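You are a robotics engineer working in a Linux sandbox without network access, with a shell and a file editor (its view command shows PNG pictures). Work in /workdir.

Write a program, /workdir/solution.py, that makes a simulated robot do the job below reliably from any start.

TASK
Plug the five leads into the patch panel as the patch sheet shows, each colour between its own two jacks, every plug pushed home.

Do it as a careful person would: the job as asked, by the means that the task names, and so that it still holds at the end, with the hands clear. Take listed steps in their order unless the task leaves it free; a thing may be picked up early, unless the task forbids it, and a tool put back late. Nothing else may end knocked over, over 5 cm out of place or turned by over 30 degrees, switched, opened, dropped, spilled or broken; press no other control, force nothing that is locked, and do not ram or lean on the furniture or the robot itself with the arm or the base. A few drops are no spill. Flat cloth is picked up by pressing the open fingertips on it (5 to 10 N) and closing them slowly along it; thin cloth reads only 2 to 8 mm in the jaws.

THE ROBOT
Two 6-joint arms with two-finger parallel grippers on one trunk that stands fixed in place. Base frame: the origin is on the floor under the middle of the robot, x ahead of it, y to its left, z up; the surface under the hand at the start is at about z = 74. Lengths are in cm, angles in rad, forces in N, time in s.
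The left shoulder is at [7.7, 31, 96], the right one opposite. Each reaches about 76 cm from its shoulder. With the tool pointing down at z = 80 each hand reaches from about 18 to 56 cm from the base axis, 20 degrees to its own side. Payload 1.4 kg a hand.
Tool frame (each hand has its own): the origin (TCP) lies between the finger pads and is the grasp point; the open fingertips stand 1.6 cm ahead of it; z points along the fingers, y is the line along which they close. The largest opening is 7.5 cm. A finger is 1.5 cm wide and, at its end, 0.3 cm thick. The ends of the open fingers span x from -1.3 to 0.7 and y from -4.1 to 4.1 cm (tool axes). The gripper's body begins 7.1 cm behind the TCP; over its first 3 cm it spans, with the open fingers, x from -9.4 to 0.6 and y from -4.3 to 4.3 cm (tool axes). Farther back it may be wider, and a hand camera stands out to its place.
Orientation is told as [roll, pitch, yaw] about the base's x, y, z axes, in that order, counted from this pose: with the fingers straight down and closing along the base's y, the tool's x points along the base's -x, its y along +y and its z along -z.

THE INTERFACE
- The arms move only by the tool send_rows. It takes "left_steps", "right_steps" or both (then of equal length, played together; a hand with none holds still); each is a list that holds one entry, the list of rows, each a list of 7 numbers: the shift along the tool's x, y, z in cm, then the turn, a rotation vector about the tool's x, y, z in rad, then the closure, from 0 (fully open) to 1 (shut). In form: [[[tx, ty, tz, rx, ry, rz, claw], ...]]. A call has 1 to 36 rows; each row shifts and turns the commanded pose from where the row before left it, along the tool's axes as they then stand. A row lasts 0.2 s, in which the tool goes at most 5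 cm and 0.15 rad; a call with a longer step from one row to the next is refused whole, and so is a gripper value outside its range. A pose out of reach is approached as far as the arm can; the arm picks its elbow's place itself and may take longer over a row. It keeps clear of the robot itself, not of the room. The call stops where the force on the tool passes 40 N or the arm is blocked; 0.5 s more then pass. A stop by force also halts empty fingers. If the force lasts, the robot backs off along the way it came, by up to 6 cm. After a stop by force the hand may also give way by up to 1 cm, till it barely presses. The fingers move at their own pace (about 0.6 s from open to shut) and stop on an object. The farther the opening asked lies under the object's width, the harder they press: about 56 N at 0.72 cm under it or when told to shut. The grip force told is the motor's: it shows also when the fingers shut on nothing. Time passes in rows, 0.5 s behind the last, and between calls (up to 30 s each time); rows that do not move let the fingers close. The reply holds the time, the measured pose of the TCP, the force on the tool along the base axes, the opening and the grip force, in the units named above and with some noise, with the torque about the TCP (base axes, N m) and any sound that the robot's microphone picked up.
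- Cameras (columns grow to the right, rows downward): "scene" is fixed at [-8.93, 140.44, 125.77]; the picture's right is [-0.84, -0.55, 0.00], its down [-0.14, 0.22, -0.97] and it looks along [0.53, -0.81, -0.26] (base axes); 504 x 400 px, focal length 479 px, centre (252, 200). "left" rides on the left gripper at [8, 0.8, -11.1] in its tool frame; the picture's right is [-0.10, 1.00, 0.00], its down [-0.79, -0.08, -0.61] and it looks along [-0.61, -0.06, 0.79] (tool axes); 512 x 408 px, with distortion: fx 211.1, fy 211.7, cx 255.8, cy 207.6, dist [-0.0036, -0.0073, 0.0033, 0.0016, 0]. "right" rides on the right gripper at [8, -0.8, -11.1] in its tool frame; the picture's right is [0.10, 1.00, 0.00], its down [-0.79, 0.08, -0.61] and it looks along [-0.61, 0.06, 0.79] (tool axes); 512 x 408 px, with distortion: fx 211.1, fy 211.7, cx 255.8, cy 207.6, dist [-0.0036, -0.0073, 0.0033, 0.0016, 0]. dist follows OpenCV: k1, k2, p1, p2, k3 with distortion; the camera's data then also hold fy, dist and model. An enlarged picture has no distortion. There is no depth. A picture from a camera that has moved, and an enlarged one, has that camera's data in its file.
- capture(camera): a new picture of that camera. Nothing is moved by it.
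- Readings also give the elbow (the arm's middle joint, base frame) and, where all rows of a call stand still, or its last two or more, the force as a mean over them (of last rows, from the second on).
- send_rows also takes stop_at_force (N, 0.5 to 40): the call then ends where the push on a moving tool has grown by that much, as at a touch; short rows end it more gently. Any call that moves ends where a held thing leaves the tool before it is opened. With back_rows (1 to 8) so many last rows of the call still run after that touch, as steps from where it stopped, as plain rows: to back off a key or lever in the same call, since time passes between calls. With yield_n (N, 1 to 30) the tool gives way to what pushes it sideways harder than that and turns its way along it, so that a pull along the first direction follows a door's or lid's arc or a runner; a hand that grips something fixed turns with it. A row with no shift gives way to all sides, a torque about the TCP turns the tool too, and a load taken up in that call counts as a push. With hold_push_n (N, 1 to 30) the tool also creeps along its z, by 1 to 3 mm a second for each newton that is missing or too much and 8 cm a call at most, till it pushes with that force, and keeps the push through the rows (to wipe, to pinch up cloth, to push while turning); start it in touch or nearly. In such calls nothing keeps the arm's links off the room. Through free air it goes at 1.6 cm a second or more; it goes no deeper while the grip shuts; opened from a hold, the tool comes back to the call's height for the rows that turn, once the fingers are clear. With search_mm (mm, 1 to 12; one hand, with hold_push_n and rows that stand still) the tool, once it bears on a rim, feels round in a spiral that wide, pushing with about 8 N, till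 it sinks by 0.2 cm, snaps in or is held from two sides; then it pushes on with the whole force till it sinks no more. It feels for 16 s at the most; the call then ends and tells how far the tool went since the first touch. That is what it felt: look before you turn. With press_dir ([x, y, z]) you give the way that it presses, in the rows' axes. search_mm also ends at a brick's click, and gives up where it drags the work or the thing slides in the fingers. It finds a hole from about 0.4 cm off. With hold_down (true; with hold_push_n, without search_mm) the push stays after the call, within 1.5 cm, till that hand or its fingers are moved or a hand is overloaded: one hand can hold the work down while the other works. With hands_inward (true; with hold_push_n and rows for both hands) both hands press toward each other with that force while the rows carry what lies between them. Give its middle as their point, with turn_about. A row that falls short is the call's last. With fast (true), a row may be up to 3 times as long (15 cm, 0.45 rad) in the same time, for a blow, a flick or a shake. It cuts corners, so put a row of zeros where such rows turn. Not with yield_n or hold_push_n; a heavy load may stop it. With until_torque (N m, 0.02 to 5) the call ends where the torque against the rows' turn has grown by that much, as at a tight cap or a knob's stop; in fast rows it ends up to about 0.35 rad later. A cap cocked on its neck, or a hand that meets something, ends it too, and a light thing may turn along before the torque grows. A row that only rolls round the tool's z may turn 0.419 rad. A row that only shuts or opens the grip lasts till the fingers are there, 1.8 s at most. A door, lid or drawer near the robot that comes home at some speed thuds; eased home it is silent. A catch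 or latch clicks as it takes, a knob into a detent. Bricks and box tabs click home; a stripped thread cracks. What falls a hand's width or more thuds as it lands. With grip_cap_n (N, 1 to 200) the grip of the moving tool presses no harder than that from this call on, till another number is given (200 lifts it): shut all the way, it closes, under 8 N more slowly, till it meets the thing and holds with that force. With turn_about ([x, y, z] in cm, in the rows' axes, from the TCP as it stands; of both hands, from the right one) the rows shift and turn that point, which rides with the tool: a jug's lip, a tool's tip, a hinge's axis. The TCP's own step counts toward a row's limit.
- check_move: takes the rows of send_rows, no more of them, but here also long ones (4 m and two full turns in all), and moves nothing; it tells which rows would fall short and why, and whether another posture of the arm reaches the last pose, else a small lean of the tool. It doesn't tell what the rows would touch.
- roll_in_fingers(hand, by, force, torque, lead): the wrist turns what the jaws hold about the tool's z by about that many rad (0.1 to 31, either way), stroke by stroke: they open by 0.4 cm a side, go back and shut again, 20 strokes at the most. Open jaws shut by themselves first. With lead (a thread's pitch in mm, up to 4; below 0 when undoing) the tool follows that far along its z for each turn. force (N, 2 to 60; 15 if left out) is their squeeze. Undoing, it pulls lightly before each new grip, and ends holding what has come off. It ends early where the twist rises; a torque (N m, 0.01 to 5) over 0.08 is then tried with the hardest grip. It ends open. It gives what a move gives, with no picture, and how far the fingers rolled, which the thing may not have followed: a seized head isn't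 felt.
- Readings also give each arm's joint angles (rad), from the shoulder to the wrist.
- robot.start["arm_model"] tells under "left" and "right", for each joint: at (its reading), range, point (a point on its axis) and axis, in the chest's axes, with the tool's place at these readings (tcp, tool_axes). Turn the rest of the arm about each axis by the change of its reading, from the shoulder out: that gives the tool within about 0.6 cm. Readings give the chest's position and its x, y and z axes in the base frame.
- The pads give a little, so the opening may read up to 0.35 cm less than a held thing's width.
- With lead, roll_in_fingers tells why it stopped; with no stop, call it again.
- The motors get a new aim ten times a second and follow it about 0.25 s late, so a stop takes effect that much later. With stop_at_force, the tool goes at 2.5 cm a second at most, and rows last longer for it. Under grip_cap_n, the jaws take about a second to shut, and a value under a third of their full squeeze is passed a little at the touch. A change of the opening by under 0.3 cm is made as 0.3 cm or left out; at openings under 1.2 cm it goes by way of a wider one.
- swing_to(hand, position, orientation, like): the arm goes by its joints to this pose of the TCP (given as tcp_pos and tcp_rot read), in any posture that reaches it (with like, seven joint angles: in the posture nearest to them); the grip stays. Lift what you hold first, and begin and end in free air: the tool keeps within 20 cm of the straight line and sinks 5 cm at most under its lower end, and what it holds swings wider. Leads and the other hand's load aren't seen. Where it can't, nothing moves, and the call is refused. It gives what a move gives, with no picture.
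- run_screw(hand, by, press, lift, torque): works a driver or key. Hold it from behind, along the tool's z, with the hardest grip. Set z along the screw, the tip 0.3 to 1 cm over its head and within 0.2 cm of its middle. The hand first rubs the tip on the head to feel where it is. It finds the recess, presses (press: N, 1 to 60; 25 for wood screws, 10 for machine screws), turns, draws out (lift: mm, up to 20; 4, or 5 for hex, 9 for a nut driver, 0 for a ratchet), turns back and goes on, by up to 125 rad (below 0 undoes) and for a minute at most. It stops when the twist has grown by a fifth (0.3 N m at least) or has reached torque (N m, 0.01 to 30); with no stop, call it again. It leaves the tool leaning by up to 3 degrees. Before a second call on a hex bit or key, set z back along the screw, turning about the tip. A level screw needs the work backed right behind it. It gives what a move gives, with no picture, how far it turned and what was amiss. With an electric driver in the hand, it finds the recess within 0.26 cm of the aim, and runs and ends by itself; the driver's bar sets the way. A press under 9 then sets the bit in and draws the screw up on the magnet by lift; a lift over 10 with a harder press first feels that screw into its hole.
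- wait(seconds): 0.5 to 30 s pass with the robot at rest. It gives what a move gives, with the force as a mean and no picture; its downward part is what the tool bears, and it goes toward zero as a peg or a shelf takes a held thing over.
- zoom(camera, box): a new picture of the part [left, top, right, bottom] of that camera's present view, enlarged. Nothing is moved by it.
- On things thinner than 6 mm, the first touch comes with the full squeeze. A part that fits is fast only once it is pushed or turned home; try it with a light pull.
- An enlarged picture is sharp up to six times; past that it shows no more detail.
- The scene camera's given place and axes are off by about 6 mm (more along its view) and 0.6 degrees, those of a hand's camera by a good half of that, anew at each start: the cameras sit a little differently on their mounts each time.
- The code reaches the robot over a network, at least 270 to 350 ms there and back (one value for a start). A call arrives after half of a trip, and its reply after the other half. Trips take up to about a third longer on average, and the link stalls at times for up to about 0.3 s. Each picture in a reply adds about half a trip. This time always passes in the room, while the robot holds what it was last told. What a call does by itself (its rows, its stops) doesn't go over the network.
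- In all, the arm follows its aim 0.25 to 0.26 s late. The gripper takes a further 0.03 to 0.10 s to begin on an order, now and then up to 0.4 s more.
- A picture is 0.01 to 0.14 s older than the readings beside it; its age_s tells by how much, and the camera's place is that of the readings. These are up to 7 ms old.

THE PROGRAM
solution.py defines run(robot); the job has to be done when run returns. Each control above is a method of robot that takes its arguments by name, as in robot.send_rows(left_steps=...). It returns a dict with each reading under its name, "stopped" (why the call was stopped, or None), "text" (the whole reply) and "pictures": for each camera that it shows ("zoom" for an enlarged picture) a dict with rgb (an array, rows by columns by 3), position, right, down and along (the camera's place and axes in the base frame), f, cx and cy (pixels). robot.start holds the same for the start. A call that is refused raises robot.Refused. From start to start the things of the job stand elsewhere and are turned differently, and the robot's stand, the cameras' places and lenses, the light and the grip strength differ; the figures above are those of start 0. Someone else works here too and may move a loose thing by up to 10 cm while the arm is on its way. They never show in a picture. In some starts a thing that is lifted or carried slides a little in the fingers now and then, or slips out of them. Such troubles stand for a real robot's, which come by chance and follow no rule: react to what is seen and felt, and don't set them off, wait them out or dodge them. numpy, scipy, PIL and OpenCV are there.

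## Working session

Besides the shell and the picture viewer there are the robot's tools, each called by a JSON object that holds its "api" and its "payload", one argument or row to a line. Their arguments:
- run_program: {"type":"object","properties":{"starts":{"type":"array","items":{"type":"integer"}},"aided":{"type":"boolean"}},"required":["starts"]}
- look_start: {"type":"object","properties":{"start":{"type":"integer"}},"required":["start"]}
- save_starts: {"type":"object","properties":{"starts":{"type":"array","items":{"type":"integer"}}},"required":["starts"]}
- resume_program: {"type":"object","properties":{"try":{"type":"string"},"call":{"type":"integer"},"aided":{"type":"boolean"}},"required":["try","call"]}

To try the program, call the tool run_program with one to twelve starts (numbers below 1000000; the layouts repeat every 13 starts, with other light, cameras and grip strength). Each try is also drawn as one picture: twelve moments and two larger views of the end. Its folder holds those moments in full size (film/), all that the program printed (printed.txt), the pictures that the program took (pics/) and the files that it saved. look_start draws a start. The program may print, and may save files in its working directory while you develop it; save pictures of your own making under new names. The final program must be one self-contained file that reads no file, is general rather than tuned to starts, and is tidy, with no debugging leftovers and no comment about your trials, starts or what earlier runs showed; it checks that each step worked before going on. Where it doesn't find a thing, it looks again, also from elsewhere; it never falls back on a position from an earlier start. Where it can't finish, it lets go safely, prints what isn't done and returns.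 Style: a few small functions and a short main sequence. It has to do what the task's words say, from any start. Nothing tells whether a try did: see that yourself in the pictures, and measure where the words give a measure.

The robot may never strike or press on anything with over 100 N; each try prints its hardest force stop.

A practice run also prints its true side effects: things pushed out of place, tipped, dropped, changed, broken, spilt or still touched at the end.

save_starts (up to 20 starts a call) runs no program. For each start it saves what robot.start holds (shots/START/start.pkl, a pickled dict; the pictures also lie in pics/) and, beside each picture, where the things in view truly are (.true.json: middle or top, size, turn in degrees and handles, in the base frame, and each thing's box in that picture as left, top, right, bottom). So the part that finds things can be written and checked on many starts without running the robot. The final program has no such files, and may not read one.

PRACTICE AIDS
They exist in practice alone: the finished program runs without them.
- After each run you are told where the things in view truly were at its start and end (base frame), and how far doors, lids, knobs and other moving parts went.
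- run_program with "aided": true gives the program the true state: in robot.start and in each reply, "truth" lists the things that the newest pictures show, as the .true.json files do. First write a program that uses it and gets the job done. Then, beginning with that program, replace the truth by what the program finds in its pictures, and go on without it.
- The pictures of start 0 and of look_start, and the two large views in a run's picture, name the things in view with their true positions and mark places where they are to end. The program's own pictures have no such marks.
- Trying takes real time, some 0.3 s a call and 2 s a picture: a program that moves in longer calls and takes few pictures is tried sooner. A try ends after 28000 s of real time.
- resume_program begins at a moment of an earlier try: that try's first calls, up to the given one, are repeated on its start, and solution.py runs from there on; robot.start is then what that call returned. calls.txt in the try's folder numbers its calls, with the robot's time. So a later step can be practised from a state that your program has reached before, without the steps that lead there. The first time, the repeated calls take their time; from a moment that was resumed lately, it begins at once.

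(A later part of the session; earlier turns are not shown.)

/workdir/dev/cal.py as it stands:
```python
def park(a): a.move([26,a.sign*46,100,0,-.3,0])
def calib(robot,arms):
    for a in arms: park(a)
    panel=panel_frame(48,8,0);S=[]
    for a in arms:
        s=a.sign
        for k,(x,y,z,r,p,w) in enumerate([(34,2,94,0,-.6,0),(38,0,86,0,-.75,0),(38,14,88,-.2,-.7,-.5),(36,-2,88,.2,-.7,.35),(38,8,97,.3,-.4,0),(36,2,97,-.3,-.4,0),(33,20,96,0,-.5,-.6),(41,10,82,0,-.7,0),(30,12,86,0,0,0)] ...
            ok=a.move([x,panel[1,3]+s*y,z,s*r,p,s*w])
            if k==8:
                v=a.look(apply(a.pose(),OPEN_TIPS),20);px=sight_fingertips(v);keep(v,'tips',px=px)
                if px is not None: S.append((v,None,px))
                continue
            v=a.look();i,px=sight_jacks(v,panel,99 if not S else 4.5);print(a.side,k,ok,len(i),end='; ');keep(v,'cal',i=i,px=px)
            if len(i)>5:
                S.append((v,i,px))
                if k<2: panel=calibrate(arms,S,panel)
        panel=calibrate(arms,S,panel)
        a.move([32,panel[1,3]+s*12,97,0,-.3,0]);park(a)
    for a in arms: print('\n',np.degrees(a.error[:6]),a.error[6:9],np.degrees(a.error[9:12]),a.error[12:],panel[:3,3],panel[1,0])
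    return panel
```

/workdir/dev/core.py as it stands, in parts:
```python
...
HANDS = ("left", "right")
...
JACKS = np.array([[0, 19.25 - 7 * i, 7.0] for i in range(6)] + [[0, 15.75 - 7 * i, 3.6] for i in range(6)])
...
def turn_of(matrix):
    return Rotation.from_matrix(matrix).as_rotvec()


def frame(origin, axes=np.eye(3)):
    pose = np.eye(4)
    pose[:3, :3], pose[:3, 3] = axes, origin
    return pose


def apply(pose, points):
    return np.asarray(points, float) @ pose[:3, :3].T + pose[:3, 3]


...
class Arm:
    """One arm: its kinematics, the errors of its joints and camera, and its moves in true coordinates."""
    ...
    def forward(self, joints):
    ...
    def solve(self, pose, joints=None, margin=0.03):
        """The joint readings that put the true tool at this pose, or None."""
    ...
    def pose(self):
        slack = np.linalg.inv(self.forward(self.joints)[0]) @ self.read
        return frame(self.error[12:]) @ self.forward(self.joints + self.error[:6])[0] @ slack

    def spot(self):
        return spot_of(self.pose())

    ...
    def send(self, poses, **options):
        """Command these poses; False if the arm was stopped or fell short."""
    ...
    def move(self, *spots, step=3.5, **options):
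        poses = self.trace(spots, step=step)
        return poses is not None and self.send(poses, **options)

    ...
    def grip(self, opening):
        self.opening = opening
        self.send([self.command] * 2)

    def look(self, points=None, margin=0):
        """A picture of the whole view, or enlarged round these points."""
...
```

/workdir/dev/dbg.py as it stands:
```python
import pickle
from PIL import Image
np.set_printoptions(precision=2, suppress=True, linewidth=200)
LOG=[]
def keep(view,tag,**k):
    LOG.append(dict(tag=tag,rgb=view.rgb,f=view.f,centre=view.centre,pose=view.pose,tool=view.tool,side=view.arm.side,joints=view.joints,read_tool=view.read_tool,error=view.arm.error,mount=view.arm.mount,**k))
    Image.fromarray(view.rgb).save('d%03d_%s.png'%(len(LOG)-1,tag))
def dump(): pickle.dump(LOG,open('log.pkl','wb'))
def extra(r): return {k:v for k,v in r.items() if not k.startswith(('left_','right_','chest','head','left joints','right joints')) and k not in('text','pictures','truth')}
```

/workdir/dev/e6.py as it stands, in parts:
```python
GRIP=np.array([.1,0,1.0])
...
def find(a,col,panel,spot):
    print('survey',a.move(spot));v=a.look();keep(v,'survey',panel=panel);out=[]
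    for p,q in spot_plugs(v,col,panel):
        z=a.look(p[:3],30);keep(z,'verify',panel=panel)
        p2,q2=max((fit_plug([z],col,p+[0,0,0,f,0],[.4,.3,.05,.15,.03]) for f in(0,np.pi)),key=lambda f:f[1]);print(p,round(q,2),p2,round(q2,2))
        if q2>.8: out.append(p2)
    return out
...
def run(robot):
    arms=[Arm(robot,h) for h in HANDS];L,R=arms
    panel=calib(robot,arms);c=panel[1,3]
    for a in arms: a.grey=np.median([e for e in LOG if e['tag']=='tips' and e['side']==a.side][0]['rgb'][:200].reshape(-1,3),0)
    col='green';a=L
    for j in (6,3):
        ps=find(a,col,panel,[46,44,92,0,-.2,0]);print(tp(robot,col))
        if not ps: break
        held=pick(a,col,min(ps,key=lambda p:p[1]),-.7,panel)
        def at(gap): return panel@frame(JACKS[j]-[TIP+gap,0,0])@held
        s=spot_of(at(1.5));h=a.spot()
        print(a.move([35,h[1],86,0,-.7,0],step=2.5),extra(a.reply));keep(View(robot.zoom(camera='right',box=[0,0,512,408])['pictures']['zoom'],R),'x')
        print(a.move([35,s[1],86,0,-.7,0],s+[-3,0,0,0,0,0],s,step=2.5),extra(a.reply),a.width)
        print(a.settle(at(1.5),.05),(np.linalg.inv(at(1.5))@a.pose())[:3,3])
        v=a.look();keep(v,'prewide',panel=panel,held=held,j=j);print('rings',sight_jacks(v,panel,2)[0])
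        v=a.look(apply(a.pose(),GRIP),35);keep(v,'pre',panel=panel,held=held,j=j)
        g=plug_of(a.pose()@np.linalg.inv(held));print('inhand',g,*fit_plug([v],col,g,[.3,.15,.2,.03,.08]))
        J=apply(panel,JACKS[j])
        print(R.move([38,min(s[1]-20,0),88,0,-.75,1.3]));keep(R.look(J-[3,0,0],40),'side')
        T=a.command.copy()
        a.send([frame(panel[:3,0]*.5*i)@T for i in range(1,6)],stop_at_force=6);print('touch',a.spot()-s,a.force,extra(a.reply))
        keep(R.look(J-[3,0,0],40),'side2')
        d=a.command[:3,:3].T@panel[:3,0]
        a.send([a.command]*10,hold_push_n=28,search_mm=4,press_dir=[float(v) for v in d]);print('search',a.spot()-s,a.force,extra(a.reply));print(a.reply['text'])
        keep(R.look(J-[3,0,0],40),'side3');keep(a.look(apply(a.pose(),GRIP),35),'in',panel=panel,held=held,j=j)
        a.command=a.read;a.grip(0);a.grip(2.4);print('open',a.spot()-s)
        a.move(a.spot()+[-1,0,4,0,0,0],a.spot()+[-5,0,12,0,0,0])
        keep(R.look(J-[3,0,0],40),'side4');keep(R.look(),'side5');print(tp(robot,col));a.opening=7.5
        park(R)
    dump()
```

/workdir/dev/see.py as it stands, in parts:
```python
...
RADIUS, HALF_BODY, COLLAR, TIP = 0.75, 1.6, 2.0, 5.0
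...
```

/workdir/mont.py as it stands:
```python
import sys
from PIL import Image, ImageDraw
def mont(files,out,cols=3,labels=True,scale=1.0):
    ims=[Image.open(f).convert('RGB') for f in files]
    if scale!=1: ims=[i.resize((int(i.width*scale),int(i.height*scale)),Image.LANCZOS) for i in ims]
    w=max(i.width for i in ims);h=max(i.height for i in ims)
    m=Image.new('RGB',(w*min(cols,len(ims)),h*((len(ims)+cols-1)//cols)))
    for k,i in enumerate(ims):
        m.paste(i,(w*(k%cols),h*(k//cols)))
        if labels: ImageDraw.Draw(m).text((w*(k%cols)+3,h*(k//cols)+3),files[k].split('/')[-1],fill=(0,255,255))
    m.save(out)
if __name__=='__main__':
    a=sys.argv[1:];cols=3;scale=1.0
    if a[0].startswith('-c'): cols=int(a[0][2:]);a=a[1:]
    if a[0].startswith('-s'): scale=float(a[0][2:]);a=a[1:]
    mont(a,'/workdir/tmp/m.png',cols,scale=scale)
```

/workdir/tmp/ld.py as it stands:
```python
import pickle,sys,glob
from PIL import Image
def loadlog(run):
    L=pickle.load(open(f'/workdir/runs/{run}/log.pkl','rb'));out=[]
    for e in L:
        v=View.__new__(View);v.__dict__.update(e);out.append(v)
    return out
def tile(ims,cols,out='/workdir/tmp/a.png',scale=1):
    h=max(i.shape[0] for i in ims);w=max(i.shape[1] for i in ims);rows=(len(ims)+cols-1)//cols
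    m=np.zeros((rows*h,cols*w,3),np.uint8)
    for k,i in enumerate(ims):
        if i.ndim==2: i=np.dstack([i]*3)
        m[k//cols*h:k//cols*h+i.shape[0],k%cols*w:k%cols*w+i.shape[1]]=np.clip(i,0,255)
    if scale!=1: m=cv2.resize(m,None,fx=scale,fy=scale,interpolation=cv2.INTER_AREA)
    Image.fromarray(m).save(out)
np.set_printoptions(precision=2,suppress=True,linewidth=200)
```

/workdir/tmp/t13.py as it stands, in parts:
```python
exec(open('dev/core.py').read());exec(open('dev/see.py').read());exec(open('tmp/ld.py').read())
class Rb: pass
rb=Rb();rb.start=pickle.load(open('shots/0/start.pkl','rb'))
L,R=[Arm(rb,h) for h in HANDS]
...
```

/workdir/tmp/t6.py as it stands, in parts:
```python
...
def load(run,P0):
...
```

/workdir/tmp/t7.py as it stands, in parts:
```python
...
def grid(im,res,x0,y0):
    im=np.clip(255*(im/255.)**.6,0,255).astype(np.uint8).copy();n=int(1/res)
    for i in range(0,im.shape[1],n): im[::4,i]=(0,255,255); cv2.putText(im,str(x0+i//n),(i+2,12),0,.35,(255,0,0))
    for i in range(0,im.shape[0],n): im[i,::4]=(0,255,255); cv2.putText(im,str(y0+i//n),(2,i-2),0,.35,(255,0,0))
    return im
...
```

View /workdir/tmp/m.png

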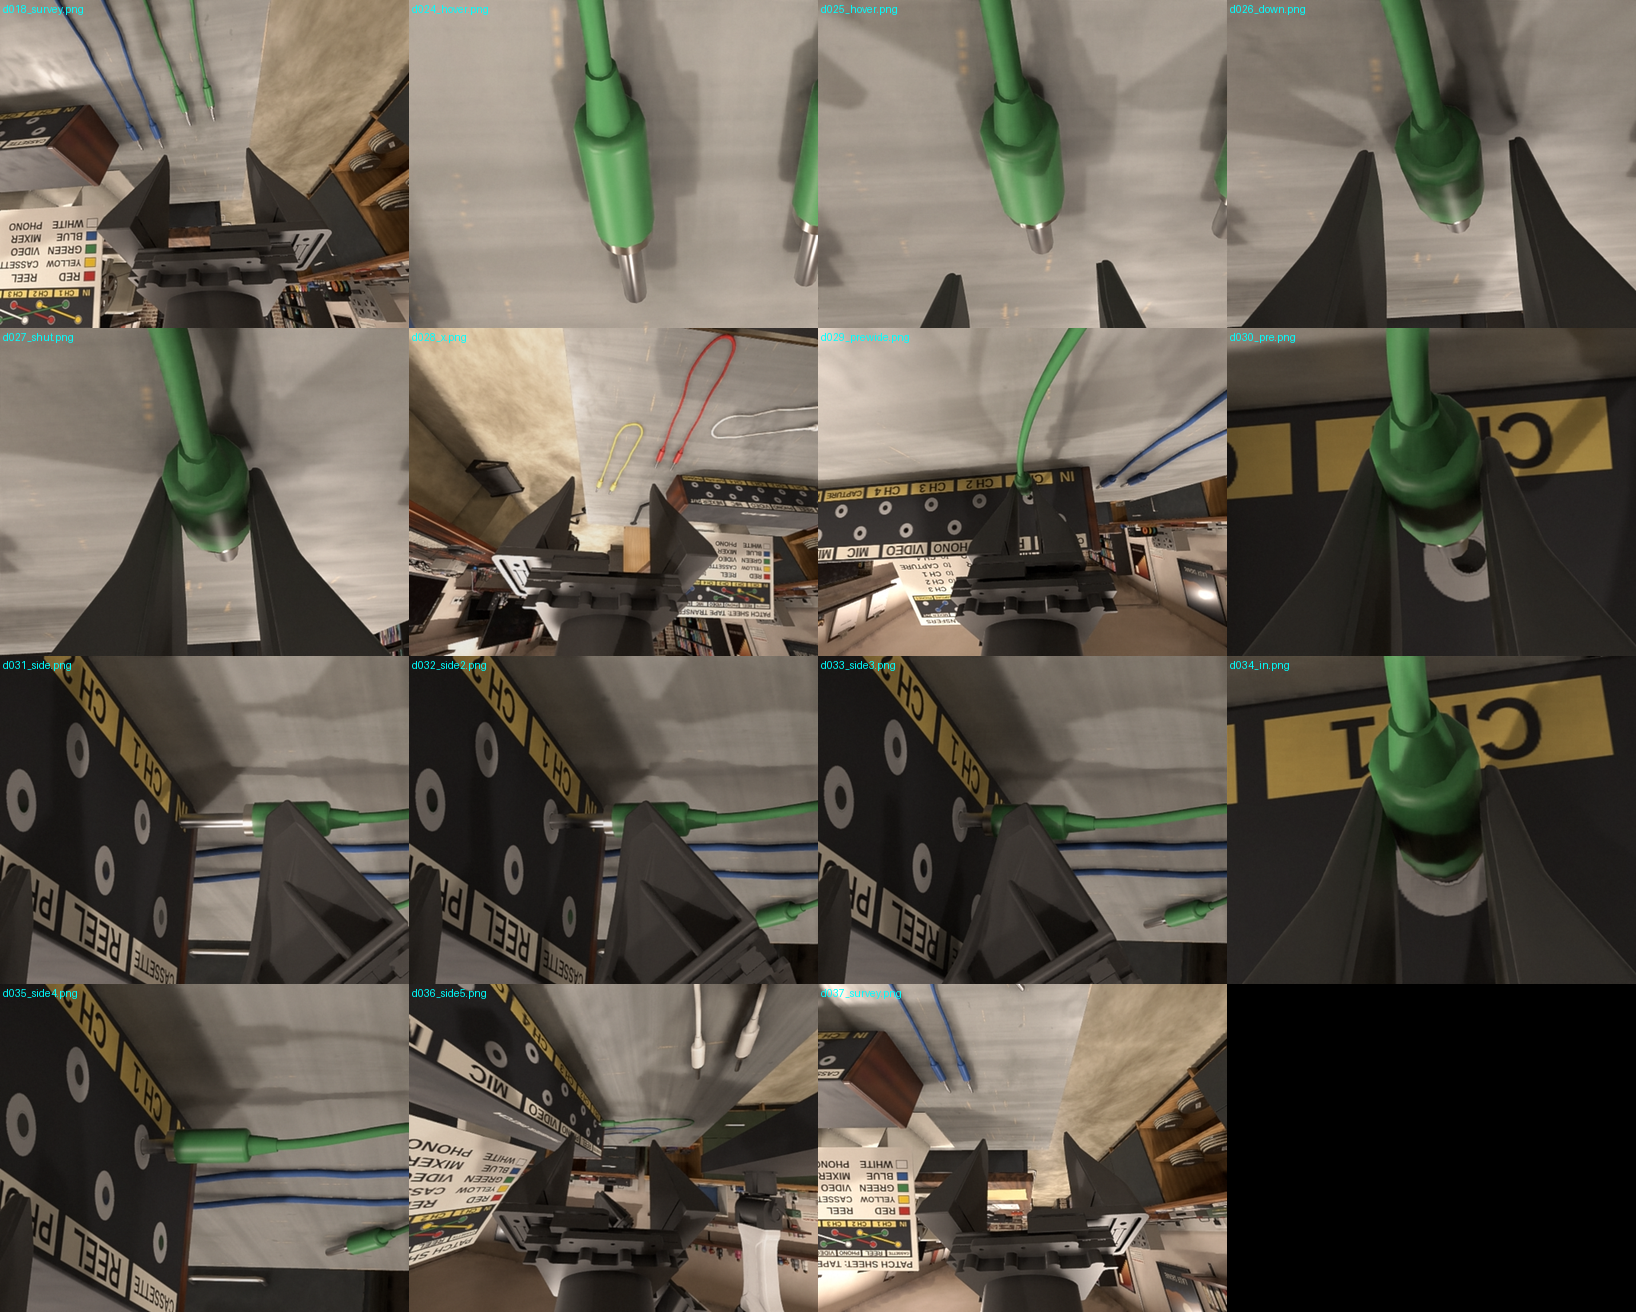

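```bash
cd /workdir; python3 mont.py -c3 -s1.1 runs/008_start0/d027* runs/008_start0/d030* runs/008_start0/d034* runs/008_start0/d031* runs/008_start0/d033* runs/008_start0/d035*; tail -22 runs/008_start0/calls.txt | cut -c1-260
```

```text
70 102.1 s send_rows
71 103.2 s send_rows
72 104.2 s send_rows
73 104.6 s zoom
74 105.3 s zoom
75 109.3 s send_rows
76 109.6 s zoom
77 111.8 s send_rows
78 112.1 s zoom
79 125.5 s send_rows
80 125.8 s zoom
81 126.5 s zoom
82 128.1 s send_rows
83 129.5 s send_rows
84 131.4 s send_rows
85 132.0 s zoom
86 132.6 s zoom
87 133.2 s capture
88 136.9 s send_rows
89 139.9 s send_rows
90 140.2 s zoom
91 141.1 s capture
```

View /workdir/tmp/m.png

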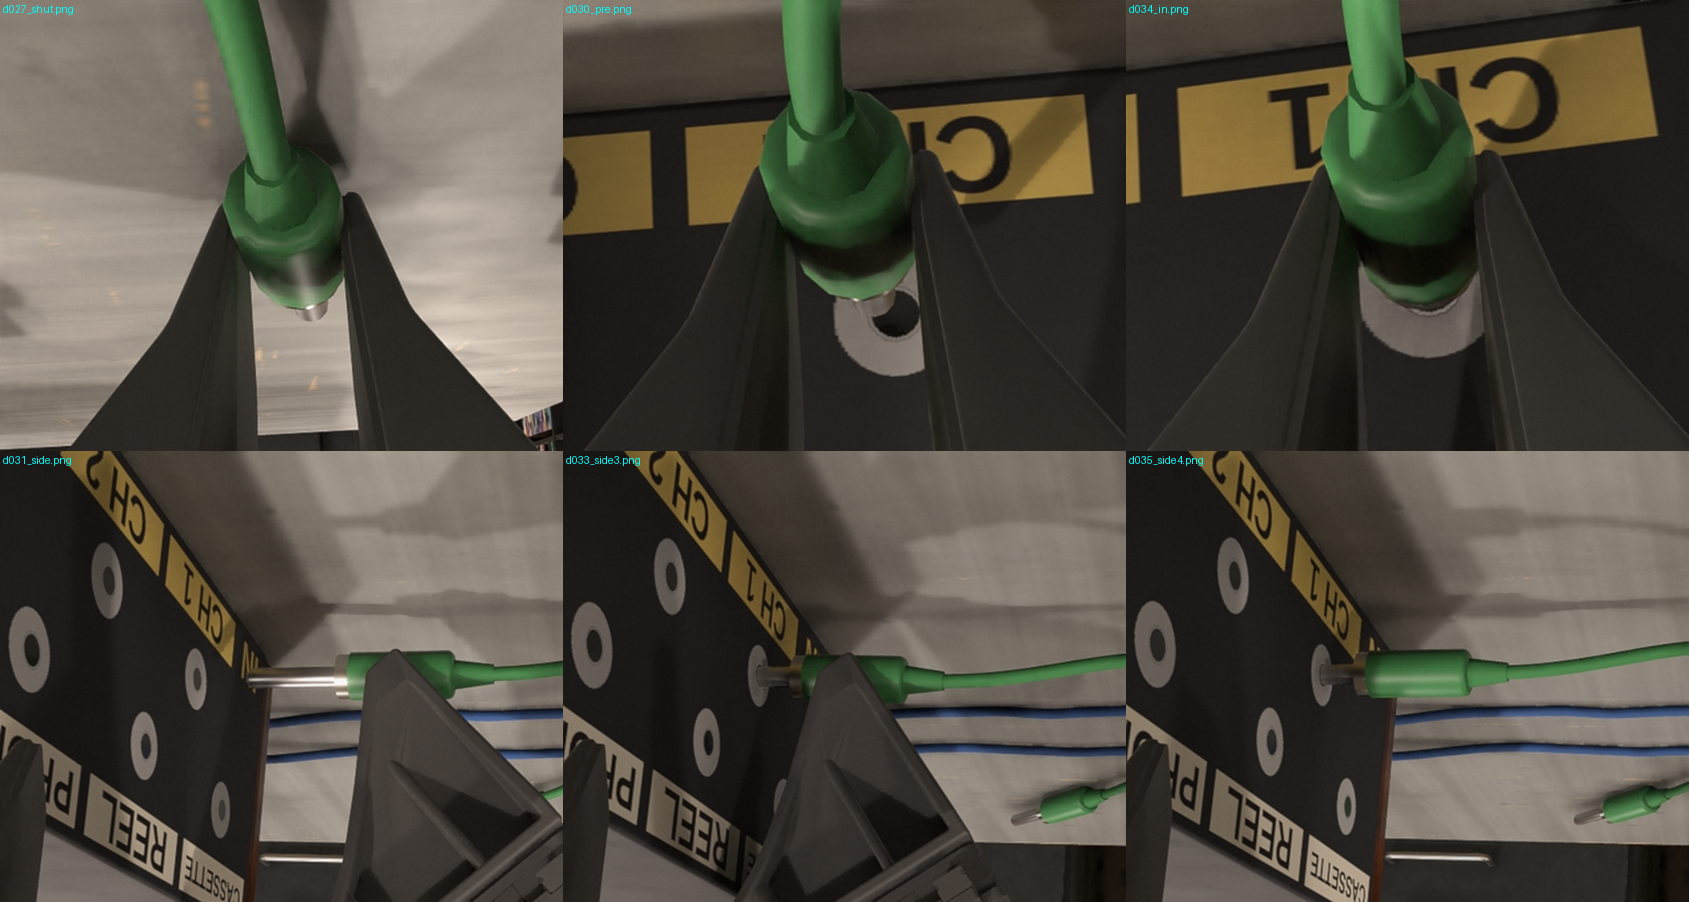

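```bash
cd /workdir; cat >> dev/dbg.py <<'E'
MOVES=[]
_send=Arm.send
def _logged(self,poses,**o):
    ok=_send(self,poses,**o);r=self.reply
    MOVES.append(dict(side=self.side,ok=ok,command=self.command,read=self.read,joints=self.joints,force=self.force,mean=r.get(self.side+'_mean force'),torque=r[self.side+'_ft_torque'],width=self.width,t=r['time_s'],o=o))
    odd={k:v for k,v in extra(r).items() if k!='time_s' and v is not None and 'allow' not in k}
    if odd: print('   !',r['time_s'],self.side,odd)
    return ok
Arm.send=_logged
def dump(): pickle.dump(LOG,open('log.pkl','wb'));pickle.dump(MOVES,open('moves.pkl','wb'))
E
python3 - <<'E'
s=open('/workdir/dev/e6.py').read()
i=s.index("        T=a.command.copy()\n        a.send([frame(panel");j=s.index("        a.move(a.spot()+[-1,0,4")
s=s[:i]+'''        home=at(-3)
        def state():
            plug=np.linalg.inv(panel@frame(JACKS[j]-[COLLAR,0,0]))@a.pose()@np.linalg.inv(held);return plug[:3,3],np.degrees(turn_of(plug[:3,:3]))
        for n in range(18):
            d,_=state();goal=frame([d[0]+.6,0,0])@home
            if n>4: goal[1:3,3]=a.pose()[1:3,3]
            step=np.linalg.inv(a.pose())@goal
            a.send([a.command@step]*2);print(n,*state(),a.force,a.reply['left_ft_torque'],a.width)
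            if n in(10,14): keep(R.look(J-[3,0,0],40),'side3')
            if a.force[0]<-31: break
        keep(R.look(J-[3,0,0],40),'side3');keep(a.look(apply(a.pose(),GRIP),35),'in',panel=panel,held=held,j=j)
        a.send([a.read]*2);print('relax',*state(),a.force);a.grip(2.4);print('open',*state(),a.force)
'''+s[j:]
s=s.replace("find(a,col,panel,[46,44,92,0,-.2,0])","find(a,col,panel,[41,44,92,0,0,0])").replace("back=.4","back=.7")
open('/workdir/dev/e7.py','w').write(s)
E
cat dev/core.py dev/see.py dev/dbg.py dev/cal.py dev/e7.py > solution.py
```

```text
(no output)
```

{"api": "run_program", "payload": {
  "starts": [0],
  "aided": true
}}

```text
start 0: the program ran to its end; ended at 232 s after 176 calls; force stops 1, the hardest at 40 N; side effects: none; picture: runs/009_start0/film.png
truly, at the start (base frame, cm): red patch lead middle [27.8, -30.3, 74.3]; red jack plug middle [42.0, -28.0, 74.7], turned -90.0 degrees; red jack plug middle [42.0, -32.8, 74.7], turned -90.0 degrees; yellow patch lead middle [42.5, -43.4, 74.3]; yellow jack plug middle [56.8, -44.6, 74.7], turned -104.0 degrees; yellow jack plug middle [55.7, -49.2, 74.7], turned -104.0 degrees; green patch lead middle [35.9, 40.5, 74.3]; green jack plug middle [49.7, 44.6, 74.7], turned -83.0 degrees; green jack plug middle [50.3, 39.9, 74.7], turned -83.0 degrees; blue patch lead middle [41.4, 30.6, 74.3]; blue jack plug middle [55.6, 32.9, 74.7], turned -90.0 degrees; blue jack plug middle [55.6, 28.1, 74.7], turned -90.0 degrees; white patch lead middle [30.4, -13.6, 74.3]; white jack plug middle [24.4, -0.5, 74.7], turned 15.0 degrees; white jack plug middle [29.0, 0.7, 74.7], turned 15.0 degrees
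truly, at the end (base frame, cm): red patch lead middle [27.8, -30.3, 74.3]; red jack plug middle [42.0, -28.0, 74.7], turned -90.0 degrees; red jack plug middle [42.0, -32.8, 74.7], turned -90.0 degrees; yellow patch lead middle [42.5, -43.4, 74.3]; yellow jack plug middle [56.8, -44.6, 74.7], turned -104.0 degrees; yellow jack plug middle [55.7, -49.2, 74.7], turned -104.0 degrees; green patch lead middle [33.3, 12.4, 76.4]; green jack plug middle [36.5, 35.1, 74.8], turned -13.0 degrees; green jack plug middle [45.1, -2.7, 81.1], turned -91.0 degrees; blue patch lead middle [41.4, 30.1, 74.3]; blue jack plug middle [55.6, 32.9, 74.7], turned -90.0 degrees; blue jack plug middle [55.6, 28.1, 74.7], turned -90.0 degrees; white patch lead middle [30.4, -13.6, 74.3]; white jack plug middle [24.4, -0.5, 74.7], turned 15.0 degrees; white jack plug middle [29.0, 0.7, 74.7], turned 15.0 degrees; patch sheet middle [75.4, -2.8, 92.3], turned -91.0 degrees
] [-0.6  0.7  0.6] [-0.01, 0.01, -0.03] 1.37
   ! 201.9 left {'stops so far': '1, the hardest at 40 N'}
4 [-2.38  0.13 -0.07] [ 0.69  0.69 -0.02] [-3.4  1.9  0.5] [0.0, -0.13, 0.03] 1.37
   ! 203.2 left {'stops so far': '1, the hardest at 40 N'}
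5 [-2.34  0.23 -0.08] [ 1.02  0.87 -0.34] [-4.7  1.5  3.2] [-0.03, -0.15, 0.1] 1.37
   ! 204.4 left {'stops so far': '1, the hardest at 40 N'}
6 [-2.26  0.26 -0.09] [ 1.2   0.8  -0.59] [-9.3  2.9  4.8] [0.0, -0.21, 0.11] 1.37
   ! 205.7 left {'stops so far': '1, the hardest at 40 N'}
7 [-2.22  0.32 -0.14] [ 0.99  0.67 -0.44] [-10.9   2.4   6.5] [0.0, -0.33, 0.18] 1.37
   ! 206.9 left {'stops so far': '1, the hardest at 40 N'}
8 [-2.18  0.34 -0.2 ] [ 0.77  0.64 -0.22] [-11.3   3.    6.9] [0.05, -0.41, 0.18] 1.37
   ! 208.2 left {'stops so far': '1, the hardest at 40 N'}
9 [-2.06  0.43 -0.25] [ 0.53  0.88 -0.21] [-13.5   3.5   9.1] [0.1, -0.46, 0.22] 1.37
   ! 209.5 left {'stops so far': '1, the hardest at 40 N'}
10 [-2.02  0.46 -0.28] [ 0.39  1.01 -0.31] [-14.6   2.8  10. ] [0.07, -0.44, 0.25] 1.37
   ! 211.4 left {'stops so far': '1, the hardest at 40 N'}
11 [-1.25  0.41 -0.32] [-1.    0.39  0.18] [-14.3   4.6  10.7] [0.1, -0.09, 0.25] 1.37
   ! 212.7 left {'stops so far': '1, the hardest at 40 N'}
12 [-1.21  0.49 -0.36] [-0.04  0.72 -0.39] [-17.4   4.9  10.3] [0.05, -0.28, 0.3] 1.37
   ! 214.0 left {'stops so far': '1, the hardest at 40 N'}
13 [-1.15  0.51 -0.35] [ 0.42  0.99 -0.43] [-18.3   5.6  11.4] [0.04, -0.12, 0.31] 1.37
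   ! 215.4 left {'stops so far': '1, the hardest at 40 N'}
14 [-1.12  0.54 -0.35] [ 0.59  1.05 -0.34] [-20.2   6.6  13.5] [0.01, -0.08, 0.34] 1.37
   ! 217.4 left {'stops so far': '1, the hardest at 40 N'}
15 [-1.06  0.56 -0.38] [ 0.63  1.06 -0.36] [-22.5   5.1  15.7] [0.08, -0.06, 0.46] 1.37
   ! 218.6 left {'stops so far': '1, the hardest at 40 N'}
16 [-1.03  0.59 -0.39] [ 0.73  1.   -0.29] [-23.    5.8  16.1] [0.11, -0.04, 0.5] 1.37
   ! 219.9 left {'stops so far': '1, the hardest at 40 N'}
17 [-0.97  0.62 -0.42] [ 0.64  1.01 -0.25] [-26.5   6.9  17.4] [0.12, -0.08, 0.54] 1.37
   ! 222.7 left {'stops so far': '1, the hardest at 40 N'}
relax [-1.38  0.37 -0.25] [ 0.61  1.45 -0.75] [-3.  -1.3  5.2]
   ! 224.2 left {'stops so far': '1, the hardest at 40 N'}
open [-0.69  0.34 -0.05] [-0.23  0.4  -0.07] [-0.2 -0.9  1.9]
   ! 226.1 left {'stops so far': '1, the hardest at 40 N'}
[([36.5, 35.1, 74.8], 77.0), ([45.1, -2.7, 81.1], -1.0)]
   ! 231.5 right {'stops so far': '1, the hardest at 40 N'}
```

```bash
cd /workdir; grep -v "stops so far'[^,]*, the hardest at 40 N'}$" runs/009_start0/printed.txt | cut -c1-400; ls runs/009_start0/ | tr '\n' ' '; python3 mont.py -c5 -s0.7 runs/009_start0/d03[0-9]* runs/009_start0/d04* runs/009_start0/d05*
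```

```text
left 0 True 12; left 1 True 12; left 2 True 12; left 3 True 12; left 4 True 12; left 5 True 12; left 6 True 11; left 7 True 12; right 0 True 12; right 1 True 12; right 2 True 12; right 3 True 12; right 4 True 12; right 5 True 12; right 6 True 11; right 7 True 11; 
 [ 0.45  1.21  0.23  2.32  2.99 -1.8 ] [ 0.    0.22 -0.02] [ 0.51 -0.24 -0.23] [ 0.74 -0.74  0.65] [47.55 -1.17 74.  ] 0.002339197701355641

 [ 1.15  0.59 -0.1  -0.67  2.29  3.61] [ 0.1   0.2  -0.34] [0.28 0.57 0.04] [-0.39 -0.48  0.18] [47.55 -1.17 74.  ] 0.002339197701355641
survey True
[48.03 39.62 74.75  0.14 -0.  ] 0.9 [48.18 39.6  74.69  0.12 -0.08] 0.96
[47.42 44.32 74.75  0.14 -0.  ] 0.9 [47.59 44.32 74.69  0.12 -0.08] 0.97
[29.15 41.92 74.75 -3.04 -0.  ] 0.49 [30.41 41.81 74.75 -0.04  0.  ] 0.3
[36.55 42.92 74.75  0.05 -0.  ] 0.41 [36.07 42.72 74.76  3.32  0.  ] 0.33
[31.47 42.81 74.75 -3.1  -0.  ] 0.41 [32.26 42.93 74.75  0.18 -0.  ] 0.39
[([49.7, 44.6, 74.7], 7.0), ([50.3, 39.9, 74.7], 7.0)]
hover True False
[48.45 39.62 74.65  0.12 -0.05] 0.963519
hover True False
[48.6  39.63 74.54  0.13 -0.02] 0.9309463
down [-0.73  0.    0.17  1.  ] [-2.9 -0.7  4.2]
shut 1.37 55.9 [-1.   0.7  2.5] [-0.71 -0.01  0.18  1.  ]
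shutfit [48.81 39.6  74.46  0.14 -0.01] 0.68592536
lift 1.37
True {'stopped': None, 'time_s': 98.0}
True {'stopped': None, 'time_s': 102.7} 1.37
False [-0.02 -0.02  0.06]
rings [ 2  3  4  6  7  8  9 10]
inhand [41.07 14.55 77.57  0.   -0.  ] [41.03 14.51 77.12  0.02 -0.3 ] 0.7727175
True
0 [-4.23  0.21 -0.02] [0.02 0.14 0.28] [-0.4  0.8  0.6] [0.0, -0.04, 0.0] 1.37
1 [-3.55 -0.01  0.06] [-0.16 -0.16 -0.1 ] [-1.6  0.3 -0.1] [-0.01, -0.03, 0.03] 1.37
2 [-2.92 -0.08 -0.03] [-0.18 -0.13 -0.09] [-1.6 -0.4  0.5] [-0.03, -0.04, -0.02] 1.37
3 [-2.73  0.18 -0.12] [ 0.48  0.64 -0.01] [-3.4  0.9  2.2] [-0.05, -0.09, 0.04] 1.37
4 [-2.71  0.21 -0.1 ] [0.82 1.12 0.04] [-7.3  0.8  4. ] [0.02, -0.24, 0.05] 1.37
5 [-2.67  0.21 -0.14] [ 0.63  1.25 -0.09] [-8.4  0.8  7.9] [0.06, -0.36, 0.1] 1.37
6 [-2.64  0.25 -0.19] [ 0.58  1.25 -0.24] [-12.6   0.5  10.6] [0.06, -0.4, 0.1] 1.37
7 [-2.65  0.29 -0.58] [ 0.46  1.45 -0.48] [-11.3   1.2   9.9] [0.07, -0.39, 0.12] 1.37
8 [-2.57  0.33 -1.01] [ 0.37  1.45 -0.5 ] [-11.5   1.    8.2] [0.09, -0.35, 0.11] 1.37
9 [-2.43  0.35 -1.46] [ 0.18  1.04 -0.41] [-12.2   0.3   8. ] [0.11, -0.37, 0.11] 1.37
10 [-2.35  0.33 -1.76] [-0.12  1.02 -0.21] [-12.5   0.5   7.6] [0.07, -0.36, 0.03] 1.37
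11 [-2.22  0.32 -2.05] [-0.2   0.94 -0.1 ] [-15.5   0.3   8.9] [0.04, -0.43, 0.07] 1.37
12 [-2.16  0.34 -2.15] [-0.11  0.9  -0.16] [-18.4   2.3  13.3] [0.01, -0.15, 0.07] 1.37
13 [-2.12  0.37 -2.19] [ 0.16  1.27 -0.06] [-22.7   2.8  16.8] [0.01, -0.19, 0.14] 1.37
14 [-2.1   0.38 -2.17] [ 0.2   1.28 -0.23] [-24.2   2.6  19.3] [0.04, -0.12, 0.12] 1.37
15 [-2.03  0.41 -2.17] [ 0.3   1.08 -0.29] [-26.2   2.7  22.8] [-0.05, -0.13, 0.18] 1.37
   ! 136.6 left {'stopped': 'stopped in row 2 (left hand): the force on the tool passed its limit at 40 N (the readings are from after the stop); the commanded pose is now the measured one', 'stops so far': '1, the hardest at 40 N', 'stopped in row 2 (left hand)': 'the force on the tool passed its limit at 40 N (the readings are from after the stop); the commanded pose is now the measured one'}
16 [-2.32  0.28 -1.95] [ 0.2   1.86 -0.48] [-1.2  0.2  1.9] [-0.03, 0.1, -0.04] 1.37
17 [-1.96  0.28 -2.02] [ 0.29  0.76 -0.11] [-4.9  0.2  5. ] [0.01, -0.08, 0.03] 1.37
relax [-1.97  0.29 -2.04] [ 0.29  0.76 -0.11] [-3.2  0.9  4.4]
open [-1.64  0.12 -1.91] [-0.12 -0.07 -0.14] [-1.5  0.   1.6]
[([41.7, 41.7, 74.7], 46.0), ([43.9, 14.2, 74.7], -31.0)]
survey True
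[40.   40.83 74.75  0.81 -0.  ] 0.93 [39.97 40.83 74.74  0.81 -0.03] 0.97
[42.17 14.65 74.75 -0.53 -0.01] 0.93 [42.19 14.59 74.73 -0.56 -0.05] 0.94
[27.71 21.73 74.75  2.92  0.  ] 0.49 [27.78 21.51 74.76  2.98  0.  ] 0.37
[30.99 20.55 74.77  2.77 -0.  ] 0.44 [31.98 19.84 74.78  5.78  0.  ] 0.34
[29.59 21.13 74.77  5.87  0.  ] 0.44 [29.31 21.01 74.77  5.9  -0.01] 0.26
[28.39 31.31 74.74 -2.59 -0.  ] 0.5 [28.8  31.73 74.74  0.68 -0.  ] 0.29
[([41.7, 41.7, 74.7], 46.0), ([43.9, 14.2, 74.7], -31.0)]
hover True False
[42.27 14.56 74.7  -0.55 -0.03] 0.9634232
hover True False
[42.29 14.48 74.65 -0.56 -0.02] 0.9349947
down [-0.51  0.07  0.21  1.  ] [-1.   0.6  0.8]
shut 1.37 56.2 [-0.8 -0.2  1.1] [-0.5   0.06  0.22  1.  ]
shutfit [42.2  14.41 74.61 -0.62 -0.01] 0.5991062
lift 1.37
True {'stopped': None, 'time_s': 187.0, 'stops so far': '1, the hardest at 40 N'} 1.37
True [ 0.03 -0.02  0.04]
rings [ 0  1  2  3  4  5  6  7  8  9 10 11]
inhand [41.06 -2.95 80.95  0.   -0.  ] [41.39 -3.01 80.83 -0.    0.03] 0.70248365
True
0 [-4.11 -0.19  0.22] [-0.53 -0.11  0.01] [-1.5  1.6  0.4] [0.0, -0.05, 0.02] 1.37
1 [-3.56 -0.01 -0.08] [-0.09  0.27  0.16] [-1.1  1.2  0.4] [0.01, -0.02, 0.01] 1.37
2 [-2.84 -0.06  0.06] [ 0.    0.1  -0.21] [ 0.  -0.2  0.5] [0.02, 0.01, 0.0] 1.37
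3 [-2.47  0.1  -0.13] [-0.06  0.24 -0.12] [-0.6  0.7  0.6] [-0.01, 0.01, -0.03] 1.37
4 [-2.38  0.13 -0.07] [ 0.69  0.69 -0.02] [-3.4  1.9  0.5] [0.0, -0.13, 0.03] 1.37
5 [-2.34  0.23 -0.08] [ 1.02  0.87 -0.34] [-4.7  1.5  3.2] [-0.03, -0.15, 0.1] 1.37
6 [-2.26  0.26 -0.09] [ 1.2   0.8  -0.59] [-9.3  2.9  4.8] [0.0, -0.21, 0.11] 1.37
7 [-2.22  0.32 -0.14] [ 0.99  0.67 -0.44] [-10.9   2.4   6.5] [0.0, -0.33, 0.18] 1.37
8 [-2.18  0.34 -0.2 ] [ 0.77  0.64 -0.22] [-11.3   3.    6.9] [0.05, -0.41, 0.18] 1.37
9 [-2.06  0.43 -0.25] [ 0.53  0.88 -0.21] [-13.5   3.5   9.1] [0.1, -0.46, 0.22] 1.37
10 [-2.02  0.46 -0.28] [ 0.39  1.01 -0.31] [-14.6   2.8  10. ] [0.07, -0.44, 0.25] 1.37
11 [-1.25  0.41 -0.32] [-1.    0.39  0.18] [-14.3   4.6  10.7] [0.1, -0.09, 0.25] 1.37
12 [-1.21  0.49 -0.36] [-0.04  0.72 -0.39] [-17.4   4.9  10.3] [0.05, -0.28, 0.3] 1.37
13 [-1.15  0.51 -0.35] [ 0.42  0.99 -0.43] [-18.3   5.6  11.4] [0.04, -0.12, 0.31] 1.37
14 [-1.12  0.54 -0.35] [ 0.59  1.05 -0.34] [-20.2   6.6  13.5] [0.01, -0.08, 0.34] 1.37
15 [-1.06  0.56 -0.38] [ 0.63  1.06 -0.36] [-22.5   5.1  15.7] [0.08, -0.06, 0.46] 1.37
16 [-1.03  0.59 -0.39] [ 0.73  1.   -0.29] [-23.    5.8  16.1] [0.11, -0.04, 0.5] 1.37
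17 [-0.97  0.62 -0.42] [ 0.64  1.01 -0.25] [-26.5   6.9  17.4] [0.12, -0.08, 0.54] 1.37
relax [-1.38  0.37 -0.25] [ 0.61  1.45 -0.75] [-3.  -1.3  5.2]
open [-0.69  0.34 -0.05] [-0.23  0.4  -0.07] [-0.2 -0.9  1.9]
[([36.5, 35.1, 74.8], 77.0), ([45.1, -2.7, 81.1], -1.0)]
calls.txt d000_cal.png d001_cal.png d002_cal.png d003_cal.png d004_cal.png d005_cal.png d006_cal.png d007_cal.png d008_tips.png d009_cal.png d010_cal.png d011_cal.png d012_cal.png d013_cal.png d014_cal.png d015_cal.png d016_cal.png d017_tips.png d018_survey.png d019_verify.png d020_verify.png d021_verify.png d022_verify.png d023_verify.png d024_hover.png d025_hover.png d026_down.png d027_shut.png d028_x.png d029_prewide.png d030_pre.png d031_side.png d032_side3.png d033_side3.png d034_side3.png d035_in.png d036_side4.png d037_side5.png d038_survey.png d039_verify.png d040_verify.png d041_verify.png d042_verify.png d043_verify.png d044_verify.png d045_hover.png d046_hover.png d047_down.png d048_shut.png d049_x.png d050_prewide.png d051_pre.png d052_side.png d053_side3.png d054_side3.png d055_side3.png d056_in.png d057_side4.png d058_side5.png film film.png log.pkl moves.pkl pics printed.txt solution.py 
```

View /workdir/tmp/m.png

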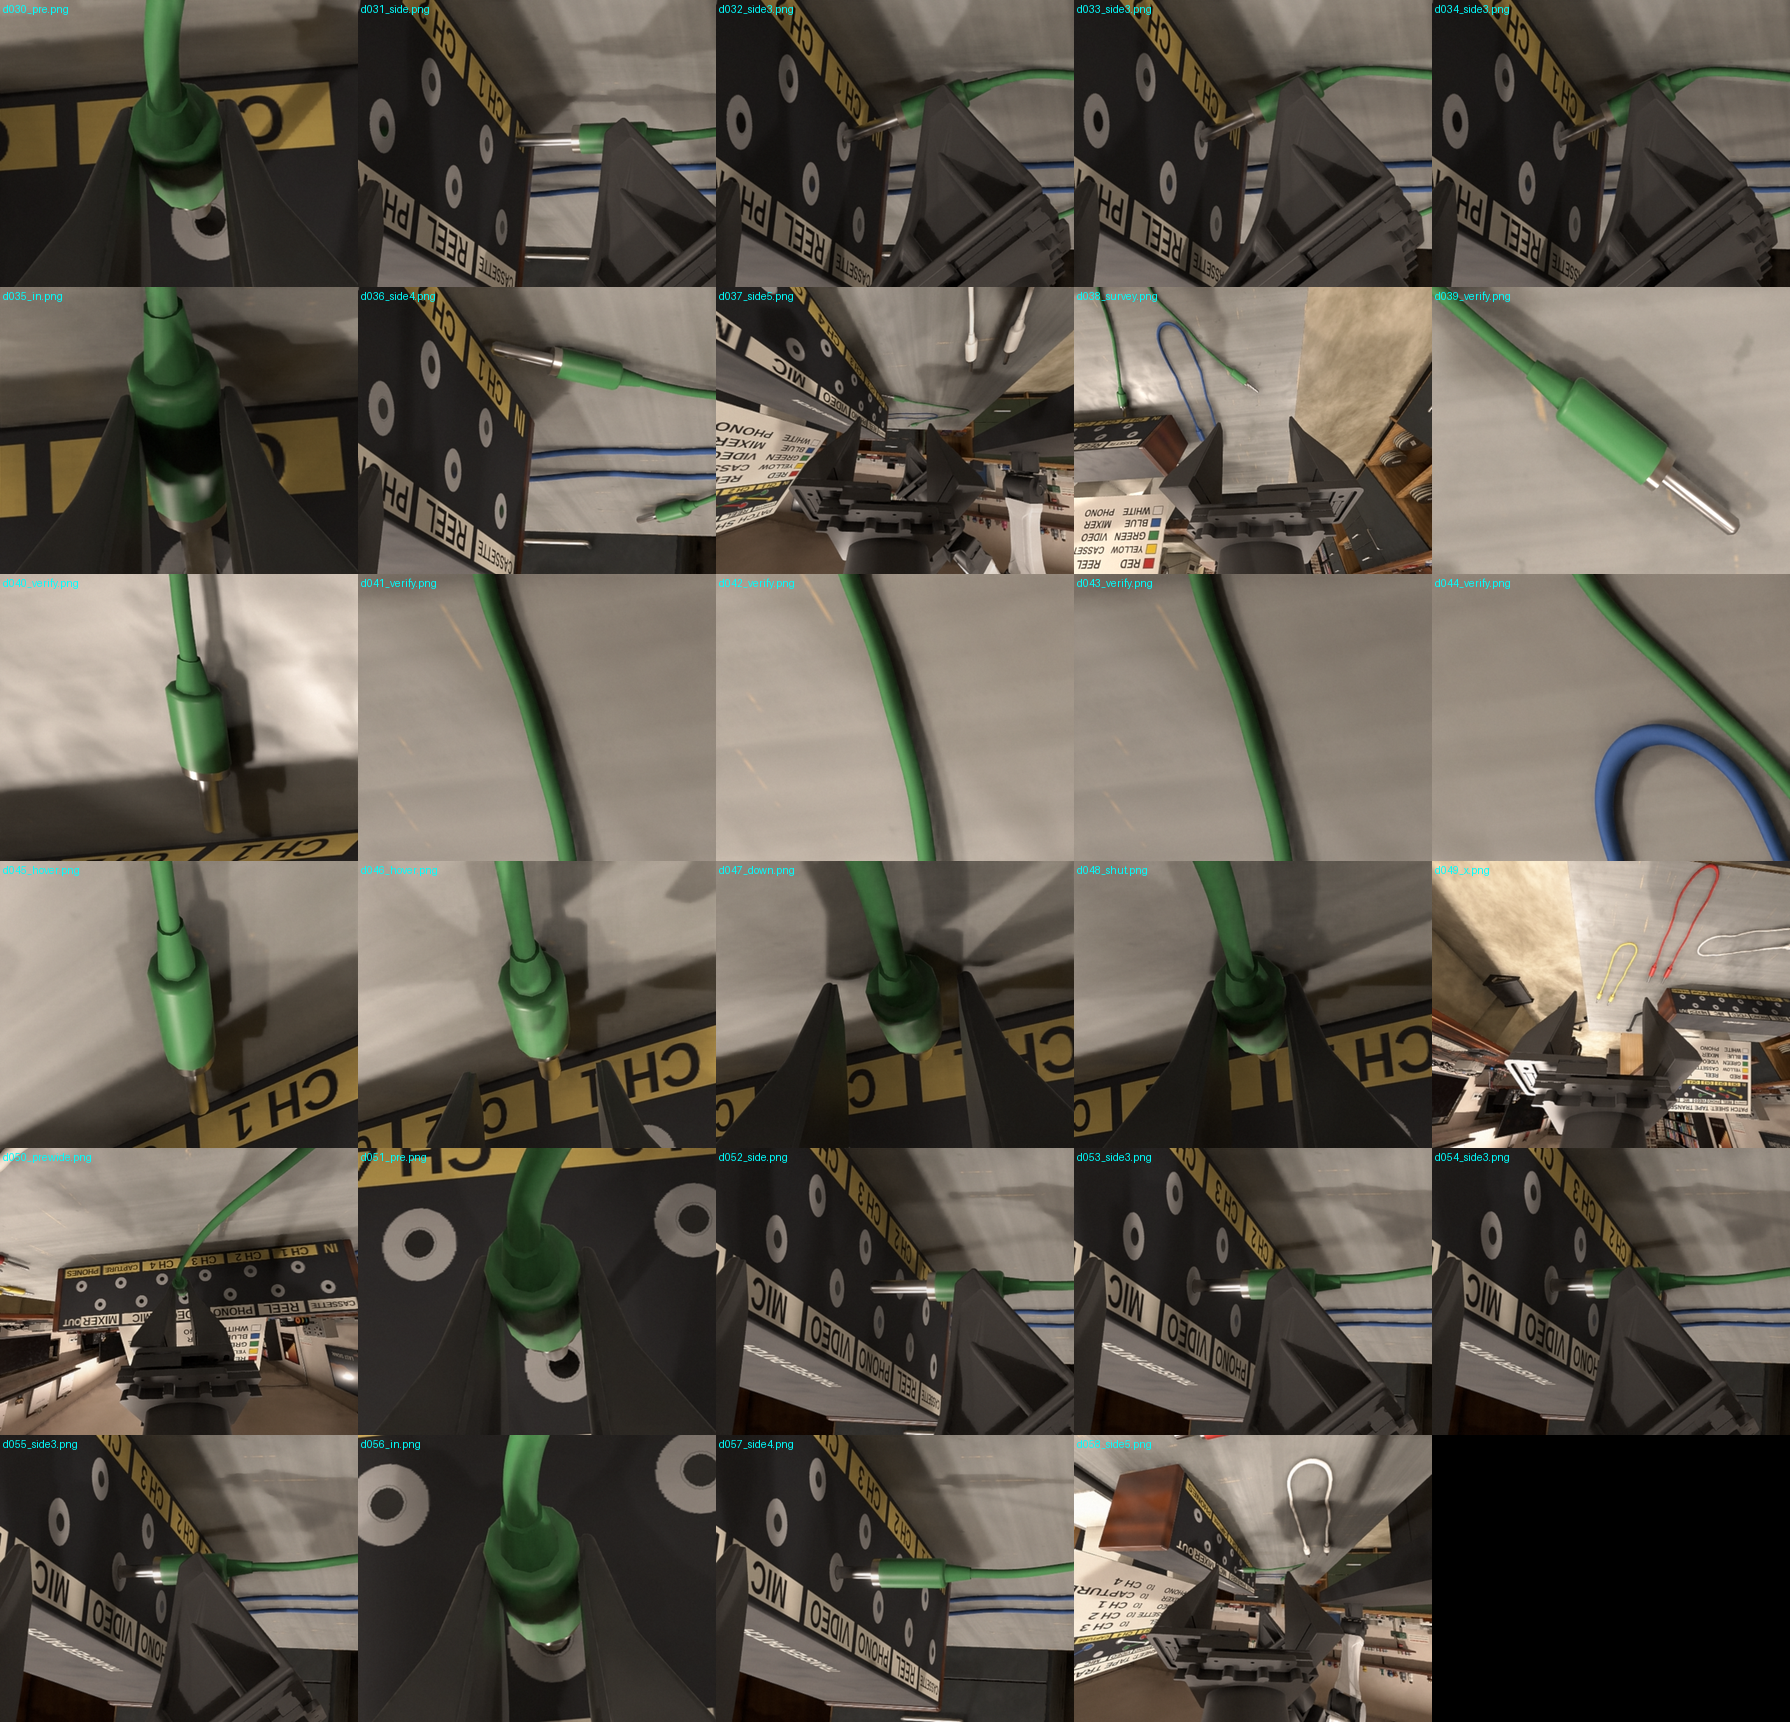

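```bash
cd /workdir; cat > tmp/t14.py <<'E'
exec(open('dev/core.py').read());exec(open('dev/see.py').read());exec(open('tmp/ld.py').read())
class Rb: pass
rb=Rb();rb.start=pickle.load(open('shots/0/start.pkl','rb'))
L,R=[Arm(rb,h) for h in HANDS]
M=[m for m in pickle.load(open('runs/009_start0/moves.pkl','rb')) if m['side']=='left' and m['ok']]
X=[];Y=[];T=[]
for m in M:
    slack=np.linalg.inv(L.forward(m['joints'])[0])@m['read']
    qc=L.solve(m['command']@np.linalg.inv(slack),m['joints'],margin=0)
    if qc is None: continue
    now,axes,points=L.forward(m['joints'])
    J=np.vstack([np.cross(axes,now[:3,3]-points).T/100,axes.T])
    tau=-J.T@np.r_[m['force'],m['torque']]
    X.append(qc-m['joints']);Y.append(tau);T.append(m['t'])
X=np.array(X);Y=np.array(Y)
import matplotlib;matplotlib.use('Agg');import matplotlib.pyplot as plt
f,ax=plt.subplots(2,3,figsize=(15,9))
for j in range(6):
    ax.flat[j].scatter(X[:,j],Y[:,j],c=T,s=10);k=(X[:,j]@Y[:,j])/(X[:,j]@X[:,j]);ax.flat[j].set_title(f'J{j+1} k={k:.1f}');ax.flat[j].grid()
plt.savefig('tmp/a.png')
E
python3 tmp/t14.py
```

```text
Traceback (most recent call last):
  File "/workdir/tmp/t14.py", line 16, in <module>
    import matplotlib;matplotlib.use('Agg');import matplotlib.pyplot as plt
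    ^^^^^^^^^^^^^^^^^
ModuleNotFoundError: No module named 'matplotlib'
```

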